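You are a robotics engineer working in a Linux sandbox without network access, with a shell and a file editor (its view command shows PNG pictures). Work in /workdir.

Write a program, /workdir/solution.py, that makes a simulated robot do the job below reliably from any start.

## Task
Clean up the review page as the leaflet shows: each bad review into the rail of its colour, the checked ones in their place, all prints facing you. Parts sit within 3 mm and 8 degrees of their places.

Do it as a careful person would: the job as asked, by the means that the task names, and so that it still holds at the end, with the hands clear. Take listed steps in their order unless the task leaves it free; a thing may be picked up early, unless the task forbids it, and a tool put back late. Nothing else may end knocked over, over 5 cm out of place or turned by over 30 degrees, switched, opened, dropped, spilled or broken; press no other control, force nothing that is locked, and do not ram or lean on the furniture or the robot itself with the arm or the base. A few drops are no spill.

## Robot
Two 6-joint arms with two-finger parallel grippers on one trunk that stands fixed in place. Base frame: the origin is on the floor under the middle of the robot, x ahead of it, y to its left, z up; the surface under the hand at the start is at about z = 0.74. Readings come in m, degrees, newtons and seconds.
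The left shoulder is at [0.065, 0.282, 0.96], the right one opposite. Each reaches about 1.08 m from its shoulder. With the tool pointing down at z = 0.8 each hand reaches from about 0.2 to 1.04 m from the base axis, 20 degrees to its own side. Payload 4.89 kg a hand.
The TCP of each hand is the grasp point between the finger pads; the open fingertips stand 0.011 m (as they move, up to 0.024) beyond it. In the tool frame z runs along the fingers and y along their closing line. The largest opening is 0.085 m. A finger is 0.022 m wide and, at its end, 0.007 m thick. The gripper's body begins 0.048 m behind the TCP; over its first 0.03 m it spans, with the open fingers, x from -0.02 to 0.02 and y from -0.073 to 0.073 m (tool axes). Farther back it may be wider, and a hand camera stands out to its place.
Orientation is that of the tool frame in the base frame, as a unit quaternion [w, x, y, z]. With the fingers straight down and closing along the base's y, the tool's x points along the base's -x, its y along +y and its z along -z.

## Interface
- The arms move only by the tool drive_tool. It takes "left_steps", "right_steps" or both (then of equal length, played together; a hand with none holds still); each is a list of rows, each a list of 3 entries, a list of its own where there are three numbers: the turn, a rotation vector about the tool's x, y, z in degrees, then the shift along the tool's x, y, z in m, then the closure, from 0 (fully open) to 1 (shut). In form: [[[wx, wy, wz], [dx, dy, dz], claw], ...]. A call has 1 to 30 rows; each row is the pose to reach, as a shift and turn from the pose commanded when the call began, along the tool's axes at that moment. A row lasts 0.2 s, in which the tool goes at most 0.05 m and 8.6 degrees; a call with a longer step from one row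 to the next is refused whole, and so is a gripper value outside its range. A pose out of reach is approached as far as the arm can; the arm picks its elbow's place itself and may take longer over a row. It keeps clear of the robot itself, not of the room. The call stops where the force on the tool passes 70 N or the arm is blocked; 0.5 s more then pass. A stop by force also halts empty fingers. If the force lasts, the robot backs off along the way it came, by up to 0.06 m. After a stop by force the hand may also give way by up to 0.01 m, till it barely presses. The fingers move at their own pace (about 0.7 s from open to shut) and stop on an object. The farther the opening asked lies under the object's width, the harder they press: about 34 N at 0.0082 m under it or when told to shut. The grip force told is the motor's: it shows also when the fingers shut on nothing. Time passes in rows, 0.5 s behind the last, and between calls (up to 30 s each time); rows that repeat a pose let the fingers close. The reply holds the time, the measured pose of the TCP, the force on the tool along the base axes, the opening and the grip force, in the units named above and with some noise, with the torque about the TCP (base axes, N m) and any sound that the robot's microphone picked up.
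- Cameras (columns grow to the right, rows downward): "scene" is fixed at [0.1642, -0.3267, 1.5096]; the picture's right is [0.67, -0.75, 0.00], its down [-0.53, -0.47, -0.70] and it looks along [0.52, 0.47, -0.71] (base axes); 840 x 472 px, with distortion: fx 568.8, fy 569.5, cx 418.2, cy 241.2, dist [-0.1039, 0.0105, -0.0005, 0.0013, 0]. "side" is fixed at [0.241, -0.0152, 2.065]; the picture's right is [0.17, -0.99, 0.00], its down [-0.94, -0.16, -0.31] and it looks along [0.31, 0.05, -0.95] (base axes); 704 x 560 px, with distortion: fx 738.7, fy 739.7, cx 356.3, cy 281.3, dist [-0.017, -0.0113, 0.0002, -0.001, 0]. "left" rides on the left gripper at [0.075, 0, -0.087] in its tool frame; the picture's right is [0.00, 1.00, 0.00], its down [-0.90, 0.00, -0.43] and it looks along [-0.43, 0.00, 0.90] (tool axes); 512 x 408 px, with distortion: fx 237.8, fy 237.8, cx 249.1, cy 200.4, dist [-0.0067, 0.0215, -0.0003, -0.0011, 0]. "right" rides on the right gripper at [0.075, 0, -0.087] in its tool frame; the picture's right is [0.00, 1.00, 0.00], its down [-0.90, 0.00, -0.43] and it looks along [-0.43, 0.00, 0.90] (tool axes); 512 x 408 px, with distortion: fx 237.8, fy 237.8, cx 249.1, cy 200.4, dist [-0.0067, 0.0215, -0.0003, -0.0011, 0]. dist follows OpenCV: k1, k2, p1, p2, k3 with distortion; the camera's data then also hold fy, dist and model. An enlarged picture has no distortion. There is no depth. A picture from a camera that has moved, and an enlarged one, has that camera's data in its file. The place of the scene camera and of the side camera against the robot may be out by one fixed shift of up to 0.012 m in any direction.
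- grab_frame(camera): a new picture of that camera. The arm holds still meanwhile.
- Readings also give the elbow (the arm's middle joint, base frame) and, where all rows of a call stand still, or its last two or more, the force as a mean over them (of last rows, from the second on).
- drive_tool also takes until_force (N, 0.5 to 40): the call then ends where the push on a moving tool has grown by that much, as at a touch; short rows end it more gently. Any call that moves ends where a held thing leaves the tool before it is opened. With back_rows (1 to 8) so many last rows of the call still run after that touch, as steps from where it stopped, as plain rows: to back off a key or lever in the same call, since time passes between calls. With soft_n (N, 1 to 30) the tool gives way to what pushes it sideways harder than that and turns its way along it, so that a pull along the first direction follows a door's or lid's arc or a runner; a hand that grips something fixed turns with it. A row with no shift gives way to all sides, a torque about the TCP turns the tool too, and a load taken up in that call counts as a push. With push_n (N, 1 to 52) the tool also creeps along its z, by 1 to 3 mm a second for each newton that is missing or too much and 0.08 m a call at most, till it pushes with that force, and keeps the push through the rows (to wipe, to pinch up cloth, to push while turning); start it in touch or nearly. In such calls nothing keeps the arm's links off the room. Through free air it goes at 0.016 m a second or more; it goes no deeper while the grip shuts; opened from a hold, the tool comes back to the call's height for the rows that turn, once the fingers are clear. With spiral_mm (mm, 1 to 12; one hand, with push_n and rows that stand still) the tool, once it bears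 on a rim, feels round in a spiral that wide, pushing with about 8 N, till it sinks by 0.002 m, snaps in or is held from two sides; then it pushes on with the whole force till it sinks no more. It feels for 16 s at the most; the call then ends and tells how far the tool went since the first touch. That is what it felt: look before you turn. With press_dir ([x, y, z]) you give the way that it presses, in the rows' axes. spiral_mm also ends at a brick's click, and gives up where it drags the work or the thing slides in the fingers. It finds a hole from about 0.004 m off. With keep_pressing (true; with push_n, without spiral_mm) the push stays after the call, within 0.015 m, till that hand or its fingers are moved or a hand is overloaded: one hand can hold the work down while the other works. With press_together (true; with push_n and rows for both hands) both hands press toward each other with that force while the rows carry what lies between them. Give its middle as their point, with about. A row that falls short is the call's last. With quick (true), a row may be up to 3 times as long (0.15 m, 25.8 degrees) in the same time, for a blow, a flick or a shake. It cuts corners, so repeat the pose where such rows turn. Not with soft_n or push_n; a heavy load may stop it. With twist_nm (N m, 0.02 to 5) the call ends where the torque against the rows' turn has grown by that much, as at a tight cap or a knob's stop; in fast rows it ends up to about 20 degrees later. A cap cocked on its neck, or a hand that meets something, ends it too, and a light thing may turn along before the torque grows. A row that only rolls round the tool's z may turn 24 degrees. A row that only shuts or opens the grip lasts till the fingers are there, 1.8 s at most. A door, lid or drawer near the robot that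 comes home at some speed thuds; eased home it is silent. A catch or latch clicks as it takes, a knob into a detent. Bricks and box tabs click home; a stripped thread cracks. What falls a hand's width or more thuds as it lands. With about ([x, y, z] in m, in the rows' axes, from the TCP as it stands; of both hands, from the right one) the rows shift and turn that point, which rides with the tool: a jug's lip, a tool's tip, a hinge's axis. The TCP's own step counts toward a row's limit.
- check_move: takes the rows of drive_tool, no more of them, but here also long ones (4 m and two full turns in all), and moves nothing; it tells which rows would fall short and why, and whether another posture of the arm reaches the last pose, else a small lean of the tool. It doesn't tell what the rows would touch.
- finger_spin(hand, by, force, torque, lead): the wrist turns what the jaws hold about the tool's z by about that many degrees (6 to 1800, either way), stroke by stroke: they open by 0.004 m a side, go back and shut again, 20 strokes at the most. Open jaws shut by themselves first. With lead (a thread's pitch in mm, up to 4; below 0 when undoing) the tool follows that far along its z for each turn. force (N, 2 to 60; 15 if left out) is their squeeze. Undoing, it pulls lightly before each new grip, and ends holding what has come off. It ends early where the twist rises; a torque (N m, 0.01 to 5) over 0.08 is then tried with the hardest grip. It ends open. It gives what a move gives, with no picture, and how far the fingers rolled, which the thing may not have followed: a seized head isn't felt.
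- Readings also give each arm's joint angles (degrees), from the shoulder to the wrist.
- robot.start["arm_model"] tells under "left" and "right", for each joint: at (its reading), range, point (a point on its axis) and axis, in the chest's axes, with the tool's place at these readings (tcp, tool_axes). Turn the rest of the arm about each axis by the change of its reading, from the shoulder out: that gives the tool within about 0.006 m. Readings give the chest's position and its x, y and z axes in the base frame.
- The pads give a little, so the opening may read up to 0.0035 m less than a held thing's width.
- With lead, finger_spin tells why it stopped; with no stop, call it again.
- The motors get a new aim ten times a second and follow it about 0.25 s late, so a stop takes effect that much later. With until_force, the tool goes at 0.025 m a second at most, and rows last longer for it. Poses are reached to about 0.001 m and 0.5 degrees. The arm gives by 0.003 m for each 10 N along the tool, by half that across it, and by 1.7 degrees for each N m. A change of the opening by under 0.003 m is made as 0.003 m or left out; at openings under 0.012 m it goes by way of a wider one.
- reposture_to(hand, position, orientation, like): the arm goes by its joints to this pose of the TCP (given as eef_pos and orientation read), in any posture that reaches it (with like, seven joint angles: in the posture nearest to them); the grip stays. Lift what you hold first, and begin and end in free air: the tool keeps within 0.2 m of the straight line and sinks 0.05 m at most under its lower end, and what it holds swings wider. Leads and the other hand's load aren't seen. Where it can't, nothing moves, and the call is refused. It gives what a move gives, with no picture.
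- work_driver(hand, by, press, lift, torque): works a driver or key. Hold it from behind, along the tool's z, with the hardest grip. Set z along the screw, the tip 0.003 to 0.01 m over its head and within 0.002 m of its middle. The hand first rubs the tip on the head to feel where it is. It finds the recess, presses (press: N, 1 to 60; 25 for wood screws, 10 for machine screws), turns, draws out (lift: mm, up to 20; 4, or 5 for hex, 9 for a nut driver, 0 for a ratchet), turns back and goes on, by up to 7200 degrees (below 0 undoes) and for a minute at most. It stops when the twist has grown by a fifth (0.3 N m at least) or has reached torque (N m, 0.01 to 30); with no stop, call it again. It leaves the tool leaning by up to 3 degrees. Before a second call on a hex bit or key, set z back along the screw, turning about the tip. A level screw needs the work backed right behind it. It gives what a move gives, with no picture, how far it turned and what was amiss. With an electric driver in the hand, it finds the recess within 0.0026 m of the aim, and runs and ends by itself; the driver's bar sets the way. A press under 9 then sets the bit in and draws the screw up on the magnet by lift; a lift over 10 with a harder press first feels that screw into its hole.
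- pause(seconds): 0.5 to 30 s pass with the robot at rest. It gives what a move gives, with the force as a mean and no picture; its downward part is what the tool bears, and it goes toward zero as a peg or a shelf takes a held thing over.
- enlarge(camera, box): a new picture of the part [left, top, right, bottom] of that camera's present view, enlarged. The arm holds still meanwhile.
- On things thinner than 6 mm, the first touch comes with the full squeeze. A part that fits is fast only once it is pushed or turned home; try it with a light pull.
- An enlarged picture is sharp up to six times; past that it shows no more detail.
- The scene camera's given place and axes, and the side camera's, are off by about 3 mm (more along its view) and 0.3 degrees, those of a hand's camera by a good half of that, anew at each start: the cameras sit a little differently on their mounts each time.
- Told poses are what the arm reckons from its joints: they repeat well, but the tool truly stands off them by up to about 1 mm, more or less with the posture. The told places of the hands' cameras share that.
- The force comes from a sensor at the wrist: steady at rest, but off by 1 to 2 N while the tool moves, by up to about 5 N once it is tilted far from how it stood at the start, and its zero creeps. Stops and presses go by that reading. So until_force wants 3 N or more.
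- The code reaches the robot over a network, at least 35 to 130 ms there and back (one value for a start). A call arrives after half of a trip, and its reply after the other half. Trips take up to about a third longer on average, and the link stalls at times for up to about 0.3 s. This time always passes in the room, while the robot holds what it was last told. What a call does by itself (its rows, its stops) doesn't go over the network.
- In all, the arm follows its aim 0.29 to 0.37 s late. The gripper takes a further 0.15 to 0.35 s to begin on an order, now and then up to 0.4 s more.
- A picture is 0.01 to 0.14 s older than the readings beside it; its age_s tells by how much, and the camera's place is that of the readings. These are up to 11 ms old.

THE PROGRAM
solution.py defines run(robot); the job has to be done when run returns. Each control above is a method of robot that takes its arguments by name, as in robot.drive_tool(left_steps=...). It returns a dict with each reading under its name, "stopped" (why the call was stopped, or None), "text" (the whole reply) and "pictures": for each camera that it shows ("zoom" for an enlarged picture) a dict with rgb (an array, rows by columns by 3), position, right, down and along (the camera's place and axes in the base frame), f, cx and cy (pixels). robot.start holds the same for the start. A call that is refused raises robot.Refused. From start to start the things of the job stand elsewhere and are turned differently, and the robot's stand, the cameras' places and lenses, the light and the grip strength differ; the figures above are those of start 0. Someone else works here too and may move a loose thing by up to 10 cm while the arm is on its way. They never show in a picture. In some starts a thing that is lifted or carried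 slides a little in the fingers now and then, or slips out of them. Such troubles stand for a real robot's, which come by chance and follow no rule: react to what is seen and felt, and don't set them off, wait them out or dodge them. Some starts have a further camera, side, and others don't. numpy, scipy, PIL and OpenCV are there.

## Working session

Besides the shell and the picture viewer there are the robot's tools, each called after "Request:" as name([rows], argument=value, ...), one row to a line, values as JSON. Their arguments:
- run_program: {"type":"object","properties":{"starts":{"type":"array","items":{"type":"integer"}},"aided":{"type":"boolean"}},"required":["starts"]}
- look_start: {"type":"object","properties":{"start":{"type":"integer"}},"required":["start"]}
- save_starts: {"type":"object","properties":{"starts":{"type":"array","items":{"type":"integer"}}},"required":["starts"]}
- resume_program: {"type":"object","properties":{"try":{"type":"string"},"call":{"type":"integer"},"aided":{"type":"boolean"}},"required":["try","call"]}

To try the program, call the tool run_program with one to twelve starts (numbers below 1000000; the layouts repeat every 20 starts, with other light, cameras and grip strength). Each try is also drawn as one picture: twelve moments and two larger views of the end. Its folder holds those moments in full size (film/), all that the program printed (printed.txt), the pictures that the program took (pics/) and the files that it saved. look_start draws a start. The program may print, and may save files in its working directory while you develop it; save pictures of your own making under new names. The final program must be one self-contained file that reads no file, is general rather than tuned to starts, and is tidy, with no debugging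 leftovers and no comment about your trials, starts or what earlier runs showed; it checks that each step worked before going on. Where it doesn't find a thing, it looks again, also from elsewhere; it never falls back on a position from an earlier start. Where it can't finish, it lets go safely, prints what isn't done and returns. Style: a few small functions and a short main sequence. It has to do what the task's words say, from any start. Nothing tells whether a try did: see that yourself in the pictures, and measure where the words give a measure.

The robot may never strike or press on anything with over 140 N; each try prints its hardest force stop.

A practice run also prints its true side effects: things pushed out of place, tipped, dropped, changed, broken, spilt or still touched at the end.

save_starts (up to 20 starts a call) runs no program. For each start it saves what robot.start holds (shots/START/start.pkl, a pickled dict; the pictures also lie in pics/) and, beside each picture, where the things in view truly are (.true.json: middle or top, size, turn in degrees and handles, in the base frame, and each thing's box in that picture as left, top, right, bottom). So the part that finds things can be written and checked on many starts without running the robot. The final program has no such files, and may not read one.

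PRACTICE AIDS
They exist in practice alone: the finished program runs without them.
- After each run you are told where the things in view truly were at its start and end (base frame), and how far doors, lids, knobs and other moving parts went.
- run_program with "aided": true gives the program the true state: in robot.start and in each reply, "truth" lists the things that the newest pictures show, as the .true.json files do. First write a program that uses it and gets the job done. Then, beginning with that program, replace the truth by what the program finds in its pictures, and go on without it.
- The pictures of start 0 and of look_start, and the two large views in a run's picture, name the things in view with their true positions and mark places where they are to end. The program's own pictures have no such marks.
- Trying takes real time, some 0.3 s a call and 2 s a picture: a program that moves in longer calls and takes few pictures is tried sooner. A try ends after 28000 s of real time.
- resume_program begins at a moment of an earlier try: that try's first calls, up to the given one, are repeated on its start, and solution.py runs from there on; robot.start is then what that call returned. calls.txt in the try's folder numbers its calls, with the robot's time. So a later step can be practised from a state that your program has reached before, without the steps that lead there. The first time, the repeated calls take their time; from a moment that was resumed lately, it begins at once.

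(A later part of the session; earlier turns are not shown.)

```bash
cd /workdir && python3 tr.py runs/016_start101 runs/016_start122 runs/016_start128 | cut -c1-420 | sed 's/find holder \[[^]]*\] \[\([0-9.]*\)[^]]*\]*/F\1/g' | cut -c1-300 | head -90
```

```text
== runs/016_start101
F0.85 in in in in DROP 
  @198 v1 orange [0.647, 0.32, 0.776] tilt180 err1.9 0.82/0.89 c[0.08 0.06 ] p0/4 T-10 [0.05, 0.012] -3 15 S[ 1.1 -0.2 -0.6] 0.0499 
  @223 v1 orange [0.517, 0.107, 0.776] tilt180 err2.0 0.95/0.83 c[0.02 0.68 0.06 0.03] p0/40 T56 [0.012, 0.012] 30 45 S[0.2 0.1 0.3] 0.012 
  @249 v1 orange [0.517, 0.224, 0.773] tilt90 err2.2 0.96/0.95 c[0.79 0.03 ] p0/40 T-42 [0.012, 0.012] 91 45 S[-0.5 0.4 1.4] 0.012 
  @274 v1 orange [0.514, 0.108, 0.777] tilt0 err1.7 0.92/0.96 c[ 0.69 0.03] p0/40 T-100 [] 90 1 in in rim in in staged move [-0.001  0.013] DROP 
  @389 v1 green [0.605, -0.043, 0.773] tilt90 err0.8 0.79/0.96 c[ 0.05 1.32] p0/20 T4 [0.012, 0.012] -83 31 S[-0.5 -0.4 2.5] 0.012 
  @414 v1 green [0.515, 0.109, 0.777] tilt0 err1.9 0.85/0.91 c[ 1.32 0.05] p0/40 T-100 [] 90 1 in in staged move [ 0.046 -0.007] F0.87 DROP 
  @487 v1 green [0.62, -0.01, 0.777] tilt0 err1.9 0.71/0.91 c[ 1.32 0.05] p0/12 T-12 [0.012, 0.012] 74 30 S[ 0.3 -0.6 0.7] 0.012 
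  @512 v1 green [0.515, 0.107, 0.777] tilt0 err1.9 0.84/0.94 c[1.37 0.05 ] p0/40 T-100 [] 91 1 in staged move [-0.068  0.031] F0.86 in #567 heard: thud #567 stopped in row 12 (left hand): the held thing left the too !![561]the left arm's move ended early: stopped in row 12  
  @584 v1 yellow [0.595, -0.023, 0.754] tilt90 err1.8 0.97/0.73 c[0.03 0.03 ] p0/6 T19 [0.05, 0.012] 88 30 S[-0.5 -0.1 2. ] 0.0499 
  @612 v1 yellow [0.516, 0.107, 0.775] tilt180 err3.1 0.95/0.81 c[0.04 0.04 0.03 0.76] p0/36 T58 [0.012, 0.012] -1 45 S[-0.6 0.7 -0.5] 0.012 #622 stopped in row 5 (left hand): the force on the tool passed 
  @638 v1 yellow [0.518, 0.047, 0.773] tilt90 err1.8 0.97/0.94 c[0.04 0.04 0.74 0.03] p0/40 T-45 [0.012, 0.012] 0 45 S[-0.1 -0.2 -0.2] 0.012 
  @664 v1 yellow [0.515, 0.107, 0.777] tilt0 err1.6 0.97/0.88 c[0.04 0.76 0.03 0.04] p0/40 T-100 [] 121 0 DROP 
  @688 v1 yellow [0.542, 0.108, 0.777] tilt0 err1.6 0.88/0.94 c[0.75 0.03 ] p0/34 T-31 [0.012, 0.012] 90 1 S[ 0.2 -0.5 5.4] 0.012 
  @713 v1 yellow [0.515, 0.107, 0.777] tilt0 err1.2 0.93/0.95 c[ 0.77 0.03] p0/40 T-100 [] 90 1 rim rim spiral staged move [0.    0.062] F0.28 in !![766]the yellow tile doesn't sit right 
  @790 v3 yellow [0.576, 0.045, 0.788] tilt0 err2.1 0.68/0.97 c[ 0.77 ]
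== runs/016_start122
F0.84 DROP 
  @117 v1 red [0.637, 0.266, 0.777] tilt0 err1.2 0.79/0.93 c[ 0.05 1.01] p0/8 T-28 [0.05, 0.012] 1 0 S[ 1. -0.6 0.6] 0.0499 
  @141 v1 red [0.514, -0.042, 0.777] tilt0 err1.4 0.92/0.95 c[ 0.98 0.03] p0/40 T-100 [] 90 1 in DROP 
  @186 v1 red [0.641, 0.152, 0.777] tilt0 err1.0 0.83/0.92 c[1.03 0.11 ] p0/6 T-27 [0.05, 0.012] -1 15 S[ 0.1 -0.9 0.4] 0.0499 
  @210 v1 red [0.512, -0.042, 0.777] tilt0 err0.8 0.93/0.97 c[0.98 0.03 ] p0/40 T-100 [] 91 0 in in in in !![291]the orange tile doesn't sit right 
  @338 v9 orange [0.606, 0.167, 0.799] tilt0 err0.8 0.57/0.91 c[0.78  ] in in staged move [ 0.055 -0.03 ] F0.79 DROP 
  @418 v1 green [0.722, -0.027, 0.752] tilt84 err0.6 0.92/0.78 c[0.02 0.02 ] p0/8 T346 [0.05, 0.012] -54 9 S[ 0.4 -0.5 1.9] 0.0499 
  @442 v1 green [0.515, -0.043, 0.754] tilt90 err0.9 0.98/0.67 c[0.02 0.02 ] p0/20 T6 [0.05, 0.011] 0 46 S[0.2 0.3 1.3] 0.0499 
  @468 v1 green [0.515, -0.042, 0.777] tilt0 err0.8 0.83/0.97 c[ 1.47 0.03] p0/40 T-100 [] 90 1 in staged move [-0.049 -0.042] F0.81 DROP 
  @522 v1 green [0.602, -0.079, 0.775] tilt116 err0.8 0.83/0.88 c[0.02 1.74 ] p0/0 p12/0 p28/2 T199 [0.05, 0.028] 9 19 S[ 0.6 -0.3 -0.5] 0.0513 
  @547 v1 green [0.522, -0.052, 0.754] tilt90 err1.1 0.75/0.81 c[1.39 0.02 ] p0/8 T109 [0.058, 0.012] 35 46 S[-0.4 -0.1 1.2] 0.0581 
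  @573 v1 green [0.513, -0.042, 0.773] tilt90 err0.7 0.78/0.84 c[1.37 0.02 0.04 0.03] p0/40 T-47 [0.012, 0.012] 28 44 S[ 1. -0.2 0.9] 0.0121 
  @599 v1 green [0.515, -0.042, 0.778] tilt0 err1.2 0.87/0.92 c[0.04 1.49 ] p0/40 T-100 [] 90 0 in staged move [-0.032 -0.033] F0.89 rim in DROP 
  @682 v1 green [0.631, -0.223, 0.768] tilt90 err0.5 0.8/0.93 c[1.43 0.03 ] p0/2 T103 [0.058, 0.012] 20 9 S[0.6 0.1 1.1] 0.0581 
  @707 v1 green [0.515, -0.042, 0.774] tilt90 err0.7 0.76/0.87 c[0.04 0.04 0.03 1.44] p0/39 T-46 [0.012, 0.012] 29 45 S[-0.1 -0. 1.6] 0.0121 
  @733 v1 green [0.513, -0.042, 0.778] tilt0 err0.7 0.83/0.94 c[ 0.04 1.48] p0/40 T-100 [] 91 1 in staged move [ 0.047 -0.03 ] F0.82 DROP #770 stopped in row 3 (right hand): the held thing left the too !![824]a yellow tile can't be found !![880]a yellow tile can't be found !![934]a yellow tile can't
  @1082 v61 yellow [0.514, -0.039, 0.778] tilt0 err1.5 0.64/0.76 c[ 0.62 0.03] p0/40 T-100 [] 90 0 !![1082]the fingers met something on their way round the ti 
  @1102 v1 yellow [0.514, -0.039, 0.779] tilt0 err2.0 0.65/0.77 c[0.03 0.61 ] p0/40 T-58 [0.012, 0.012] 90 31 S[0.3 0.4 2.7] 0.0121 
  @1127 v1 yellow [0.514, -0.038, 0.779] tilt0 err2.2 0.67/0.75 c[0.62 0.03 ] p0/40 T-100 [] 90 0 !![1127]the fingers met something on their way round the ti 
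  @1147 v1 yellow [0.514, -0.038, 0.779] tilt0 err1.6 0.66/0.72 c[0.62 0.03 ] p0/40 T-58 [0.012, 0.012] 90 30 S[0.7 0.2 2.2] 0.0121 
  @1172 v1 yellow [0.514, -0.04, 0.778] tilt0 err1.1 0.65/0.76 c[ 0.03 0.72] p0/40 T-100 [] 90 0 !![1172]the fingers met something on their way round the ti 
  @1192 v1 yellow [0.514, -0.04, 0.78] tilt0 err2.7 0.66/0.72 c[0.61 0.03 ] p0/40 T-58 [0.012, 0.012] 90 29 S[0.3 0.3 3.6] 0.0121 
  @1217 v1 yellow [0.514, -0.04, 0.778] tilt0 err1.6 0.66/0.76 c[0.03 0.68 ] p0/40 T-100 [] 90 1 !![1217]the fingers met something on their way round the ti 
  @1237 v1 yellow [0.514, -0.04, 0.779] tilt0 err2.1 0.65/0.76 c[ 0.03 0.59] p0/40 T-58 [0.012, 0.012] 90 30 S[0. 0.4 2.4] 0.0121 
  @1262 v1 yellow [0.514, -0.04, 0.778] tilt0 err1.5 0.63/0.75 c[0.03 0.7  ] p0/40 T-100 [] 90 1 !![1262]the fingers met something on their way round the ti 
  @1282 v1 yellow [0.514, -0.04, 0.779] tilt0 err2.0 0.65/0.78 c[0.59 0.03 ] p0/40 T-58 [0.012, 0.012] 90 29 S[0.7 0.2 2.3] 0.0121 
  @1307 v1 yellow [0.515, -0.041, 0.779] tilt0 err2.2 0.64/0.73 c[0.03 0.6  ] p0/40 T-100 [] 90 0 !![1307]the fingers met something on their way round the ti 
  @1327 v1 yellow [0.515, -0.041, 0.778] tilt0 err1.8 0.63/0.71 c[0.03 0.62 ] p0/40 T-58 [0.012, 0.012] 90 30 S[0.4 0.1 1.6] 0.0121 
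  @1352 v1 yellow [0.514, -0.041, 0.778] tilt0 err1.3 0.65/0.74 c[0.03 0.67 ] p0/40 T-100 [] 89 1 !![1352]the fingers met something on their way round the ti 
  @1372 v1 yellow [0.514, -0.041, 0.778] tilt0 err1.7 0.65/0.77 c[0.62 0.03 ] p0/40 T-58 [0.012, 0.012] 90 30 S[-0. 0.2 2.2] 0.0121 
  @1397 v1 yellow [0.514, -0.041, 0.779] tilt0 err2.3 0.64/0.72 c[0.62 0.03 ] p0/40 T-100 [] 90 0 !![1397]the fingers met something on their way round the ti 
  @1417 v1 yellow [0.514, -0.041, 0.779] tilt0 err1.9 0.65/0.74 c[ 0.04 0.61] p0/40 T-58 [0.012, 0.012] 90 30 S[0.3 0.3 2.4] 0.0121 
  @1442 v1 yellow [0.514, -0.041, 0.779] tilt0 err2.1 0.63/0.73 c[ 0.61 0.03] p0/40 T-100 [] 90 0 !![1442]the fingers met something on their way round the ti 
  @1462 v1 yellow [0.515, -0.041, 0.779] tilt0 err2.0 0.65/0.75 c[ 0.03 0.6 ] p0/40 T-58 [0.012, 0.012] 90 29 S[0.5 0.5 2.4] 0.0121 
  @1487 v1 yellow [0.515, -0.041, 0.779] tilt0 err1.9 0.64/0.73 c[0.02 0.6  ] p0/40 T-100 [] 90 0 !![1487]the fingers met something on their way round the ti 
  @1507 v1 yellow [0.514, -0.04, 0.778] tilt0 err1.5 0.63/0.76 c[ 0.67 0.03] p0/39 T-58 [0.012, 0.012] 90 31 S[0.8 0.6 2.8] 0.0121 
  @1532 v1 yellow [0.515, -0.041, 0.779] tilt0 err2.0 0.66/0.75 c[ 0.03 0.59] p0/40 T-100 [] 90 1 !![1532]the fingers met something on their way round the ti 
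  @1552 v1 yellow [0.515, -0.041, 0.779] tilt0 err2.2 0.65/0.79 c[ 0.03 0.62] p0/40 T-58 [0.012, 0.012] 90 29 S[-0.4 0.4 2.7] 0.0121 
  @1577 v1 yellow [0.514, -0.04, 0.778] tilt0 err1.1 0.64/0.76 c[ 0.03 0.72] p0/40 T-100 [] 90 1 !![1577]the fingers met something on their way round the ti 
  @1597 v1 yellow [0.514, -0.04, 0.779] tilt0 err2.3 0.66/0.77 c[0.03 0.62 ] p0/40 T-58 [0.012, 0.012] 90 31 S[ 0.5 -0.1 3.3] 0.0121 
  @1622 v1 yellow [0.515, -0.043, 0.778] tilt0 err2.2 0.64/0.76 c[ 0.03 0.69] p0/40 T-100 [] 90 0 !![1622]the fingers met something on their way round the ti 
  @1642 v1 yellow [0.515, -0.042, 0.778] tilt0 err1.5 0.66/0.69 c[ 0.73 0.03] p0/40 T-58 [0.012, 0.012] 90 30 S[ 0.2 -0.1 1.1] 0.0121 
  @1667 v1 yellow [0.514, -0.041, 0.778] tilt0 err1.6 0.65/0.76 c[ 0.03 0.69] p0/40 T-100 [] 90 0 !![1667]the fingers met something on their way round the ti
== runs/016_start128
F0.84 DROP S[-0.4 -0.5 35. ] 0.012 
  @117 v1 red [0.561, 0.022, 0.777] tilt0 err1.5 0.91/0.95 c[0.03 0.83 ] p0/40 T-100 [] 90 1 in in DROP 
  @185 v1 red [0.818, 0.203, 0.745] tilt90 err1.3 0.93/0.81 c[0.02 0.02 ] p0/9 T343 [0.05, 0.012] -59 2 S[0.1 0.4 1.3] 0.0504 
  @209 v1 red [0.562, 0.011, 0.754] tilt90 err1.4 0.98/0.76 c[0.02 0.02 ] p0/13 T8 [0.05, 0.012] 0 44 S[ 0.1 -0.1 3. ] 0.05 
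  @235 v1 red [0.584, 0.146, 0.775] tiltNone errNone 0.93/0.91 c[0.03 0.05 0.79 0.02] p0/40 T57 [0.012, 0.012] 121 45 S[0.2 0. 3. ] 0.012 
  @261 v1 red [0.562, 0.123, 0.772] tilt90 err1.3 0.93/0.86 c[0.02 0.8  ] p0/40 T-46 [0.012, 0.012] 61 44 S[ 0.1 -0.5 1.2] 0.012 
  @286 v1 red [0.561, 0.008, 0.777] tilt0 err0.8 0.92/0.9 c[ 0.04 0.69] p0/39 T-100 [] 60 0 in in in rim in in staged move [-0.068  0.   ] F0.85 in in rim in staged move [ 0.    -0.062] F0.93 DROP 
  @508 v1 green [0.693, -0.15, 0.754] tilt90 err2.7 0.8/0.78 c[1.15 0.03 ] p0/0 p12/0 p28/0 !![508]the loose tile can't be gripped where it lies 
  @525 v1 green [0.693, -0.149, 0.754] tilt90 err2.8 0.78/0.83 c[0.02 1.07 ] p0/0 p12/0 p28/0 !![525]the loose tile can't be gripped where it lies 
  @542 v1 green [0.692, -0.15, 0.754] tilt90 err3.0 0.78/0.84 c[0.02 0.98 ] p0/0 p12/0 p28/0 !![542]the loose tile can't be gripped where it lies 
  @559 v1 green [0.693, -0.15, 0.754] tilt90 err2.7 0.79/0.77 c[1.1 0.02 ] p0/0 p12/0 p28/0 !![559]the loose tile can't be gripped where it lies 
  @576 v1 green [0.693, -0.15, 0.754] tilt90 err2.8 0.78/0.84 c[0.02 1.11 ] p0/0 p12/0 p28/0 !![576]the loose tile can't be gripped where it lies 
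  @593 v1 green [0.693, -0.149, 0.754] tilt90 err2.8 0.78/0.83 c[1.11 0.02 ] p0/0 p12/0 p28/0 !![593]the loose tile can't be gripped where it lies in in staged move [0.068 0.   ] F0.61 F0.84 DROP 
  @674 v1 yellow [0.638, -0.197, 0.766] tilt90 err1.1 0.95/0.91 c[0.01 0.02 ] p0/8 T96 [0.058, 0.011] 0 30 S[0.2 0. 1.9] 0.058 
  @698 v1 yellow [0.561, 0.011, 0.773] tilt90 err1.2 0.92/0.93 c[ 0.64 0.02] p0/40 T-41 [0.012, 0.012] 91 44 S[-0.4 -0.1 -0.4] 0.012 
  @724 v1 yellow [0.561, 0.011, 0.776] tilt0 err2.4 0.97/0.91 c[ 0.7 0.02] p0/35 T-100 [] 120 1 in
```

```bash
cd /workdir && ls && cat build.sh && sed -n 1,480p main.py
```

```text
build.sh
col.py
core.py
devtail.py
ev.py
explib.py
geo.py
geo2.py
grab.py
grab_loose.py
grip_overlay.py
held_truth.py
loose
main.py
main_v1.py
main_v2.py
mont.py
moves.py
pics
rect.py
replay.py
runs
shots
solution.py
start0
t_find.py
t_held.py
t_leaf.py
t_loose.py
t_plan.py
tab.py
tr.py
track.py
tri.py
#!/bin/bash
# usage: build.sh [drop chance] [move chance] [seed]
cd /workdir; { cat main.py; echo "_DROP = ${1:-0}; _MOVE = ${2:-0}; _SEED = ${3:-0}"; cat devtail.py; } > solution.py
"""Clean up the review page: bad reviews into the coloured rails, checked ones onto the page."""
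import itertools

import cv2
import numpy as np
from scipy.ndimage import label, map_coordinates, maximum_filter, minimum_filter
from scipy.spatial.transform import Rotation

# Sizes of the parts in metres. A part's x runs through a tile from its print to its back, z is up.
TABLE_Z = 0.74
TILE = np.array([0.012, 0.050, 0.058])
TILE_OUTLINE = TILE - (0, 0.0009, 0.0012)  # the box that a tile, with its bevelled edges, looks like from a hand
SLOT = np.array([0.013, 0.051, 0.016])
PITCH, RAIL_WIDTH, PLATE_HEIGHT = 0.062, 0.028, 0.008
# Plates: middle (x, y) and size (x, y). Rails: x, y, height, slots, own colour, colour of the tiles due there.
# The page's rails stand in the order of the leaflet's steps.
PAGE_PLATE = (-0.045, 0.103, 0.210, 0.484)
PAGE_RAILS = [(0.023, 0.239, 0.062, 3, "red", "red"), (-0.045, 0.239, 0.046, 2, "orange", "orange"),
              (-0.113, 0.239, 0.030, 2, "blue", "blue"), (0.0, 0.0, 0.058, 4, "wood", "green"),
              (-0.075, 0.0, 0.036, 3, "wood", "yellow")]
HOLDER_PLATE = (0.0, 0.0, 0.178, 0.193)
HOLDER_RAILS = [(x, 0.0, 0.028, n, None, None) for x, n in ((-0.068, 2), (0.0, 2), (0.068, 3))]
FREE_SPOTS = [(-0.137, 0.0), (-0.137, -0.06), (-0.137, 0.06), (-0.135, 0.115), (-0.115, 0.135)]  # on the page
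HUES = {"red": (-20, 12), "orange": (14, 31), "yellow": (39, 64), "green": (100, 150), "blue": (205, 240)}
MAY_SHOW = {"wood": ("orange", "yellow"), "drawings": tuple(HUES)}  # besides things of the colour itself
PRINTED = 0.12  # least contrast of a printed face

IN_FRONT = (0.65, 0.16)  # where the search for the page begins
TRAVEL_Z = TABLE_Z + 0.185
OPENING, SPARE = 0.085, 0.012  # the fingers' widest opening, and how much wider than a tile they come at it
APPROACH = 0.05  # the last stretch to a grip, along the fingers
MOST_TILT, MOST_HEADING = 61, 125  # of the tool, in degrees
HANDLINGS, TROUBLES = 16, 7  # at most, for one slot
MIDDLE_BOX, FACE_BOX, HELD_BOX = [128, 50, 384, 254], [176, 100, 336, 228], [166, 120, 346, 330]


class Trouble(Exception):
    """A step that didn't work."""


# ---------------------------------------------------------------- geometry

CORNERS = np.array(list(itertools.product((-0.5, 0.5), repeat=3)))
BOX_EDGES = np.array([(a, b) for a in range(8) for b in range(a) if abs(CORNERS[a] - CORNERS[b]).sum() == 1])
inv = np.linalg.inv
random = np.random.default_rng(0)


def frame(shift=(0, 0, 0), turn=(0, 0, 0)):
    pose = np.eye(4)
    pose[:3, :3] = cv2.Rodrigues(np.asarray(turn, float))[0]
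    pose[:3, 3] = shift
    return pose


def spin(degrees, axis=2):
    return frame(turn=np.radians(degrees) * np.eye(3)[axis])


def up(height):
    return frame((0, 0, height))


def tool_at(position, yaw):
    """The tool pointing straight down."""
    return frame(position) @ spin(yaw) @ spin(180, axis=1)


def apply(pose, points):
    return np.asarray(points) @ pose[:3, :3].T + pose[:3, 3]


def grid(xs, ys, zs):
    return np.stack(np.meshgrid(xs, ys, zs, indexing="ij"), axis=-1).squeeze()


def turn_of(pose):
    return Rotation.from_matrix(pose[:3, :3]).as_rotvec()


def heading(pose):
    return np.degrees(np.arctan2(-pose[0, 1], pose[1, 1]))


def tilt(tool):
    return np.degrees(np.arccos(np.clip(-tool[2, 2], -1, 1)))


def box_edges(pose, size):
    return apply(pose, CORNERS * size)[BOX_EDGES]


def outline(pose, size):
    corners = apply(pose, np.array([(-1, -1, 0), (-1, 1, 0), (1, 1, 0), (1, -1, 0)]) * (size[0] / 2, size[1] / 2, 0))
    return np.stack([corners, np.roll(corners, 1, axis=0)], axis=1)


def ray_depths(eye, points, pose, size):
    """What share of the way from the eye to each point lies before the box; infinite for rays that miss it."""
    start = apply(inv(pose), eye)
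    rays = ((points - eye) @ pose[:3, :3]).T + 1e-12
    ends = [((-half - at) / ray, (half - at) / ray) for half, at, ray in zip(np.divide(size, 2), start, rays)]
    near, far = np.max([np.minimum(*pair) for pair in ends], axis=0), np.min([np.maximum(*pair) for pair in ends], axis=0)
    return np.where((near < far) & (far > 0), near, np.inf).T


def clearance(solids, others):
    """A lower bound for the gap between two sets of boxes; below zero where they may overlap."""
    (poses, halves), (other_poses, other_halves) = (
        (np.array([box[0] for box in boxes]), np.array([box[1] for box in boxes]) / 2) for boxes in (solids, others))
    between = inv(other_poses)[:, None] @ poses
    axes, shift = between[..., :3, :3], between[..., :3, 3]
    gaps = [abs(shift) - other_halves[:, None] - (abs(axes) * halves[:, None]).sum(axis=-1),
            abs((axes * shift[..., None]).sum(axis=-2)) - halves - (abs(axes) * other_halves[:, None, :, None]).sum(axis=-2)]
    return np.concatenate(gaps, axis=-1).max(axis=-1).min()


GRIP = tool_at((0, 0, 0.019), 90)  # in a tile's frame: the usual hold, from above by its faces
EDGE_GRIP = tool_at((0, 0, 0.028), 0)  # from above by its side edges
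HOVER = up(0.06) @ GRIP
FRONT_VIEW = tool_at((-0.04, 0, 0.112), 0) @ spin(-20, axis=1)
FLIPS = [np.eye(4)] + [spin(180, axis) for axis in range(3)]  # the turns that leave a tile's shape as it is


# ---------------------------------------------------------------- the parts
# A solid is a box: (pose, size, its colour or finish if that can be taken for a tile's).

class Slot:
    def __init__(self, rack, seat, due):
        self.rack, self.seat, self.due = rack, seat, due
        self.colour, self.reversed = None, False

    @property
    def pose(self):
        return self.rack.pose @ self.seat

    @property
    def done(self):
        return self.colour == self.due and not self.reversed


class Rack:
    """A plate with slotted rails: the review page or the tile holder."""

    def __init__(self, name, plate, rails):
        self.name, self.plate, self.rails, self.pose = name, plate, rails, None
        self.slots = [Slot(self, frame((x, y + ((n - 1) / 2 - k) * PITCH, top - SLOT[2] + TILE[2] / 2)), due)
                      for x, y, top, n, _, due in rails for k in range(n)]

    def parts(self):
        """Rails and tiles, in the rack's frame."""
        rails = [(frame((x, y, (top + PLATE_HEIGHT) / 2)), (RAIL_WIDTH, n * PITCH + 0.004, top - PLATE_HEIGHT), colour)
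                 for x, y, top, n, colour, _ in self.rails]
        return rails + [(slot.seat, TILE, slot.colour) for slot in self.slots if slot.colour]

    def edges(self):
        edges = [box_edges(pose, size) for pose, size, _ in self.parts()]
        edges += [outline(slot.seat @ up(SLOT[2] - TILE[2] / 2), SLOT) for slot in self.slots if not slot.colour]
        return np.concatenate(edges + [outline(frame((*self.plate[:2], PLATE_HEIGHT)), self.plate[2:])])

    def solids(self, pose):
        plate = frame((*self.plate[:2], PLATE_HEIGHT / 2)), (*self.plate[2:], PLATE_HEIGHT), None
        labels = [(frame((x - RAIL_WIDTH / 2, y, top - 0.0125)), (0.0003, 0.1, 0.015), due)
                  for x, y, top, _, colour, due in self.rails if colour == "wood"]
        return [(pose @ box, size, colour) for box, size, colour in [plate, *labels, *self.parts()]]

    def patches(self):
        """The coloured areas that tell this rack from above: x, y, z, length, width, colours."""
        rails = [(x, y, top - 0.01, n * PITCH, RAIL_WIDTH, (colour,)) for x, y, top, n, colour, _ in self.rails if colour in HUES]
        return rails or [(*slot.seat[:2, 3], 0.06, TILE[1], 0.018, ("green", "yellow")) for slot in self.slots if slot.colour]


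class Leaflet:
    """A card that leans back, placed by the middle of its lower edge; its drawings begin above a blank strip."""
    lean, width, length, strip = spin(35, axis=1), 0.42, 0.32, 0.028

    def __init__(self):
        self.pose = None

    def edges(self):
        return outline(self.lean @ up(self.length / 2) @ spin(90, axis=1), (self.length, self.width))

    def solids(self, pose):
        return [(pose @ self.lean @ frame((0.002, 0, (low + high) / 2)), (0.004, self.width, high - low), finish)
                for low, high, finish in ((0, self.strip, None), (self.strip, self.length, "drawings"))]


def fingertip(width):
    """How far the fingers' linkage carries their tips beyond the TCP at this opening."""
    return np.sqrt(0.0572 ** 2 - (width / 2 - 0.0054) ** 2) - 0.0332


def gripper_solids(tool, width, spare=0.0):
    """The gripper at this opening, with the room that its fingers take up to one that is wider by spare."""
    boxes = [((0, 0, -0.064), (0.04, 0.146, 0.032)), ((0, 0, -0.12), (0.076, 0.13, 0.08))]
    for thick, wide, front, back in ((0.008, 0.022, 0, 0.038), (0.014, 0.018, 0.008, 0.04),
                                     (0.024, 0.028, 0.025, 0.06), (0.04, 0.036, 0.04, 0.075)):
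        boxes += [((0, side * (width + thick + spare / 2) / 2, fingertip(width) - (front + back) / 2),
                   (wide, thick + spare / 2, back - front)) for side in (-1, 1)]
    return [(tool @ frame(middle), size, None) for middle, size in boxes]


def hand_solids(tool, width, spare=SPARE):
    """All that a hand needs room for as it takes or leaves a thing of this width: gripper, camera and wrist."""
    return gripper_solids(tool, width, spare) + [(tool @ frame((0.065, 0, -0.105)), (0.07, 0.05, 0.06), None),
                                                 (tool @ up(-0.24), (0.12, 0.12, 0.16), None)]


# ---------------------------------------------------------------- seeing

def colour_masks(rgb):
    """For each tile colour the pixels that show it, after a white balance on the greyish ones."""
    value = rgb.max(axis=2)
    grey = rgb[(rgb.min(axis=2) > 0.75 * value) & (value > 90) & (value < 245)]
    cast = np.median(grey / grey.mean(axis=1, keepdims=True), axis=0) if len(grey) > 2000 else 1
    hue, saturation, _ = cv2.split(cv2.cvtColor((rgb / cast / 255).astype(np.float32), cv2.COLOR_RGB2HSV))
    hue = (hue + 60) % 360 - 60
    vivid = (saturation > 0.38) & (value > 35)
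    return {name: (vivid & (hue > low) & (hue < high)).astype(np.float32) for name, (low, high) in HUES.items()}


class View:
    """One picture of a hand's camera."""

    def __init__(self, picture, hand):
        self.hand, self.gripper = hand, gripper_solids(hand.tool, hand.width)
        self.rgb = cv2.GaussianBlur(picture["rgb"].astype(np.float32), (0, 0), 0.7)
        self.masks = colour_masks(self.rgb)
        self.told = np.eye(4)
        self.told[:3] = np.column_stack([picture[key] for key in ("right", "down", "along", "position")])
        self.focal = np.array([picture["f"], picture.get("fy", picture["f"])])
        self.centre = np.array([picture["cx"], picture["cy"]]) - 0.5
        self.distortion = picture.get("dist", np.zeros(5))

    @property
    def pose(self):
        return self.told @ self.hand.mount

    @property
    def eye(self):
        return self.pose[:3, 3]

    def project(self, points):
        local = apply(inv(self.pose), points)
        x, y = (np.clip(local[..., k] / np.maximum(local[..., 2], 1e-3), -1.6, 1.6) for k in (0, 1))
        k1, k2, p1, p2, k3 = self.distortion
        r = x * x + y * y
        gain = 1 + r * (k1 + r * (k2 + r * k3))
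        bent = [x * gain + 2 * p1 * x * y + p2 * (r + 2 * x * x), y * gain + 2 * p2 * x * y + p1 * (r + 2 * y * y)]
        return np.stack(bent, axis=-1) * self.focal + self.centre

    def sees(self, points, solids=()):
        """Which points lie in the picture, hidden neither by the solids nor by the gripper."""
        pixels = self.project(points)
        seen = ((pixels > 3) & (pixels < np.array(self.rgb.shape[1::-1]) - 4)).all(axis=-1)
        for pose, size, _ in [*solids, *self.gripper]:
            seen &= ray_depths(self.eye, points, pose, np.subtract(size, 0.0004)) >= 1
        return seen

    def sample(self, image, pixels):
        if image.ndim == 3:
            return np.stack([self.sample(image[..., k], pixels) for k in range(3)], axis=-1)
        return map_coordinates(image, [pixels[..., 1], pixels[..., 0]], order=1)

    def shows(self, colour, points):
        return self.sample(self.masks[colour], self.project(points))

    def strays(self, colour, points, solids):
        """For the rays through a grid of points: 1 where the colour shows though no solid accounts for it,
        -1 where it doesn't show, else 0; and how deep the solids lie."""
        depths = np.array([np.full(points.shape[:-1], 9.0)] + [ray_depths(self.eye, points, *box[:2]) for box in solids])
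        alike = np.array([False] + [colour in MAY_SHOW.get(finish, [finish]) for _, _, finish in solids])
        known = maximum_filter(alike[depths.argmin(axis=0)], 3)
        return self.sees(points) * (self.shows(colour, points) * (2 - known) - 1), depths.min(axis=0)

    def match(self, edges, solids, reach):
        """Pair short visible pieces of the edges with the picture's edges within reach (m) of them."""
        runs = edges[:, 1] - edges[:, 0]
        counts = np.maximum(np.round(np.linalg.norm(runs, axis=1) / 0.008).astype(int), 1)
        index = np.repeat(np.arange(len(edges)), counts)
        part = np.concatenate([(np.arange(n) + 0.5) / n for n in counts])
        parts = part[:, None] + np.linspace(-0.35, 0.35, 7) / counts[index, None]
        points = edges[index, 0, None] + parts[..., None] * runs[index, None]
        pixels = self.project(points)
        along = pixels[:, -1] - pixels[:, 0]
        keep = self.sees(points[:, ::3], solids).all(axis=1) & (np.linalg.norm(along, axis=1) > 2)
        index, part, points, pixels, along = (a[keep] for a in (index, part, points, pixels, along))
        normal = along[:, ::-1] * (-1, 1) / np.linalg.norm(along, axis=1, keepdims=True)
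        scale = self.focal[0] / np.maximum(apply(inv(self.pose), points[:, 3])[:, 2], 0.02)
        limit = np.maximum(reach * scale, 2)[:, None]
        count = int(2 * limit.max(initial=2)) + 3
        steps = np.arange(-count, count + 1) / 2
        profile = self.sample(self.rgb, pixels[:, :, None] + steps[:, None] * normal[:, None, None]).mean(axis=1)
        slope = np.linalg.norm(profile[:, 2:] - profile[:, :-2], axis=-1)
        before, middle, after, steps = slope[:, :-2], slope[:, 1:-1], slope[:, 2:], steps[2:-2]
        peaks = (middle >= before) & (middle > after) & (middle > 3) & (abs(steps) <= limit)
        best = np.arange(len(index)), (peaks * np.sqrt(middle) * np.exp(-(steps / limit) ** 2)).argmax(axis=1)
        bend = np.minimum((before - 2 * middle + after)[best], -1e-6)
        shift = peaks[best] * (steps[best[1]] + 0.25 * (before - after)[best] / bend)
        weight = peaks[best] * np.minimum(middle[best] / 15, 1)
        return index, part, pixels[:, 3] + shift[:, None] * normal, normal / scale[:, None], weight


def fit_edges(model, spread, views, reaches):
    """Find the values, zero give or take spread, at which model(values) lies on the views' edges.

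    Gives them and the share of the visible edges that the pictures bear out."""
    spread = np.asarray(spread, float)
    values = np.zeros(len(spread))
    for reach in reaches:
        edges, solids = model(values)
        matches = [view.match(edges, solids, reach) for view in views]

        def misses(trial):
            ends = model(trial)[0]
            return np.concatenate([
                ((view.project(ends[i, 0] + part[:, None] * (ends[i, 1] - ends[i, 0])) - target) * normal).sum(axis=1)
                for view, (i, part, target, normal, _) in zip(views, matches)])

        trust = np.concatenate([match[4] for match in matches])
        miss = misses(values)
        slopes = np.column_stack([(misses(values + nudge) - miss) / 1e-5 for nudge in 1e-5 * np.eye(len(values))])
        step = np.zeros(len(values))
        for _ in range(8):
            weight = trust / (1 + ((miss + slopes @ step) * 4 / reach) ** 2) / 0.0005 ** 2
            step = -np.linalg.solve(slopes.T @ (slopes * weight[:, None]) + np.diag(spread ** -2),
                                    slopes.T @ (weight * miss) + values / spread ** 2)
        values = values + step
    pixel = np.concatenate([np.linalg.norm(match[3], axis=1) for match in matches])
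    good = (abs(misses(values)) < np.maximum(0.7 * pixel, 0.0006)) & (trust > 0)
    return values, good.sum() / max(len(good), 12)


def fit_on_table(thing, guess, views, reaches, hidden_by=()):
    """Slide and turn a rack or the leaflet till it lies on the views' edges."""
    edges = thing.edges()

    def pose(values):
        return guess @ frame((*values[:2], 0), (0, 0, values[2]))

    def model(values):
        return apply(pose(values), edges), [*thing.solids(pose(values)), *hidden_by]

    values, support = fit_edges(model, (0.01, 0.01, 0.1), views, reaches)
    return pose(values), support


def fit_tile(guess, spread, views, reaches, hidden_by=()):
    """Shift and turn a tile till it lies on the views' edges."""
    def pose(values):
        return guess @ frame(values[:3], values[3:])

    def model(values):
        return box_edges(pose(values), TILE_OUTLINE), [(pose(values), TILE_OUTLINE, None), *hidden_by]

    values, support = fit_edges(model, spread, views, reaches)
    return pose(values), support


def rack_guesses(view, patches, known, count=8):
    """Poses at which the patches best cover their colours in the view, apart from the known solids."""
    cell, radius = 0.003, 125
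    xs, ys, offsets = np.arange(0.25, 1.05, cell), np.arange(-0.75, 0.75, cell), cell * np.arange(-radius, radius + 1)
    layers = {(z, colours): sum(view.strays(colour, grid(xs, ys, TABLE_Z + z), known)[0].clip(0) for colour in colours)
              for z, colours in {(patch[2], patch[5]) for patch in patches}}
    found = []
    for yaw in range(-40, 41, 4):
        local, score = apply(spin(-yaw), grid(offsets, offsets, 0))[..., :2], 0
        for key, layer in layers.items():
            beyond = [(abs(local - (x, y)) - (width / 2, length / 2)).max(axis=-1)
                      for x, y, z, length, width, colours in patches if (z, colours) == key]
            kernel = sum((gap < 0) - 0.2 * (gap < 0.02) for gap in beyond)
            score = score + cv2.filter2D(layer, -1, kernel, borderType=cv2.BORDER_CONSTANT)
        score = cv2.GaussianBlur(score, (0, 0), 1.5)
        for _ in range(3):
            i, j = np.unravel_index(score.argmax(), score.shape)
            found.append((score[i, j], frame((xs[i], ys[j], TABLE_Z)) @ spin(yaw)))
            score[max(i - 8, 0):i + 9, max(j - 8, 0):j + 9] = -np.inf
    return [pose for _, pose in sorted(found, key=lambda item: -item[0])[:count]]


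def colour_of(view, tile):
    """The colour that most of this tile's top shows, if there is one."""
    top = apply(tile, grid(np.linspace(-0.004, 0.004, 5), np.linspace(-0.022, 0.022, 15), TILE[2] / 2))
    shares = {colour: view.shows(colour, top).mean() for colour in HUES}
    best = max(shares, key=shares.get)
    return best if shares[best] > 0.6 else None


def print_contrast(view, tile, hidden_by=()):
    """Contrast of the fine marks where this tile should have its stars and word; nan if that part isn't in sight."""
    points = apply(tile, grid(-TILE[0] / 2, np.linspace(-0.022, 0.022, 48), np.linspace(0.004, 0.025, 23)))
    seen = minimum_filter(view.sees(points, hidden_by), 5)
    towards = apply(inv(tile), view.eye)
    if seen.mean() < 0.6 or -towards[0] < 0.3 * np.linalg.norm(towards):
        return np.nan
    face = view.sample(view.rgb, view.project(points))
    disc = cv2.getStructuringElement(cv2.MORPH_ELLIPSE, (9, 9))
    marks = cv2.morphologyEx(face, cv2.MORPH_CLOSE, disc) - cv2.morphologyEx(face, cv2.MORPH_OPEN, disc)
    return np.percentile(marks.max(axis=-1)[seen], 88) / np.median(face.max(axis=-1)[seen])


def measure_held(view, tile, colour):
    """Where a held tile is that may have slid from this pose: first by the ends of its outline, then by its edges."""
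    def across_ends(gaps):
        _, y, z = TILE_OUTLINE / 2
        return np.concatenate([grid((-0.003, 0.003), -y, -z - gaps), grid((-0.003, 0.003), y + gaps, z)]).reshape(-1, 3)

    gaps = np.linspace(0.0005, 0.004, 8)
    shifts = grid(0, np.arange(-0.008, 0.008, 0.0005), np.arange(-0.03, 0.008, 0.0005)).reshape(-1, 1, 3)
    inside, outside = (view.shows(colour, apply(tile, shifts + across_ends(side * gaps))).mean(axis=1) for side in (-1, 1))
    best = (inside - outside - 5 * np.linalg.norm(shifts[:, 0], axis=1)).argmax()
    pose, support = fit_tile(tile @ frame(shifts[best, 0]), (0.001, 0.005, 0.005, 0.03, 0.005, 0.005), [view], (0.003, 0.002, 0.001))
    print("  held", (shifts[best, 0] * 1000).round(1), round((inside - outside)[best], 2), ((inv(tile) @ pose)[:3, 3] * 1000).round(1), np.degrees(turn_of(inv(tile) @ pose)).round(1), round(support, 2))  # DEV
    return pose


def misfit(view, tile, hidden_by):
    """By how far (m) and how much (degrees) a tile is off this seat, which it may not have sunk into."""
    spread = (0.0001, 0.001, 0.004, 0.03, 0.03, 0.03)  # the slot leaves it little play
    fits = [fit_tile(tile @ up(lift), spread, [view], (0.003, 0.002, 0.001), hidden_by) for lift in (0, 0.005, 0.01, SLOT[2])]
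    off = inv(tile) @ max(fits, key=lambda fit: fit[1])[0]
    print("  misfit", (off[:3, 3] * 1000).round(1), np.degrees(turn_of(off)).round(1), np.round([f[1] for f in fits], 2))  # DEV
    return np.linalg.norm(off[:3, 3]), np.degrees(np.linalg.norm(turn_of(off)))


def stray_spots(view, colour, desk):
    """Middles of the areas on the desk that show this colour and belong to nothing known, the largest first."""
    points = apply(desk.page.pose, grid(np.arange(-0.33, 0.33, 0.003), np.arange(-0.55, 0.48, 0.003), 0.025))
    areas, _ = label(minimum_filter(view.strays(colour, points, desk.solids())[0] > 0.5, 2))
    sizes = np.bincount(areas.ravel())[1:]
    print("  strays", colour, sorted(sizes)[::-1][:4])  # DEV
    return [points[areas == k + 1].mean(axis=0) for k in np.argsort(-sizes)[:4] if 12 <= sizes[k] < 1200]


def fit_loose(views, colour, spot, solids, seats):
    """Search among all poses near the spot, the empty seats among them, for the tile that gives these views.

    Gives it, the share of the stray colour which it accounts for, and the share of its edges that show."""
    offsets, evidence = np.arange(-0.08, 0.08, 0.003), []
    for view in views:
        points = spot + grid(offsets, offsets, 0) @ view.pose[:3, :3].T
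        evidence.append((view.eye, points, *view.strays(colour, points, solids)))
    total = max(sum(gain.clip(0).sum() for _, _, gain, _ in evidence), 100)

    def share(pose):
        sunk = max(TABLE_Z - apply(pose, CORNERS * TILE)[:, 2].min(), 0)
        return (sum(gain[ray_depths(eye, points, pose, TILE) < depth].sum() for eye, points, gain, depth in evidence) - 2e4 * sunk) / total

    def best(found, count):
        return sorted(found, key=lambda item: -item[0])[:count]

    poses = [frame((*random.normal(spot[:2], 0.02), TABLE_Z + random.triangular(0, 0.02, 0.14)))
             @ spin(random.uniform(0, 360)) @ spin(lean, axis=1) for lean in 150 * [0, 0, 30, 60, 90, 90]]
    found = best([(share(pose), pose) for pose in poses], 72)
    for stage, stride in enumerate(np.geomspace(0.012, 0.001, 120)):
        trials = [pose @ frame(random.normal(0, stride / 2, 3), random.normal(0, 15 * stride, 3))
                  @ spin(90 * (random.random() < 0.1), axis=0) for _, pose in found]
        found = [best([old, (share(trial), trial)], 1)[0] for old, trial in zip(found, trials)]
        found = best(found, 72 - 12 * (stage // 22))
    guesses = [pose for _, pose in found + best([(share(seat), seat) for seat in seats], 1)]
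    fits = [fit_tile(guess, 3 * [0.006] + 3 * [0.15], views, (0.006, 0.004, 0.002, 0.001, 0.001), solids) for guess in guesses]
    return max(((tile, share(tile), support) for tile, support in fits), key=lambda fit: fit[1] + fit[2])


def ways_round(views, tile, solids):
    """Of the four poses that give a tile this shape, those that agree with what the views show of its print."""
    poses = [tile @ flip for flip in FLIPS]
    contrasts = [np.fmax.reduce([print_contrast(view, pose, solids) for view in views]) for pose in poses]
    print("  contrasts", np.round(contrasts, 2))  # DEV
    if any(contrast > PRINTED for contrast in contrasts):
        return [poses[np.nanargmax(contrasts)]]
    return [pose for pose, contrast in zip(poses, contrasts) if np.isnan(contrast)] or poses


# ---------------------------------------------------------------- moving

def straight_path(start, goals, pace):
    """Poses in straight lines through the goals; the wrist turns by way of its middle position."""
    path = [start]
```

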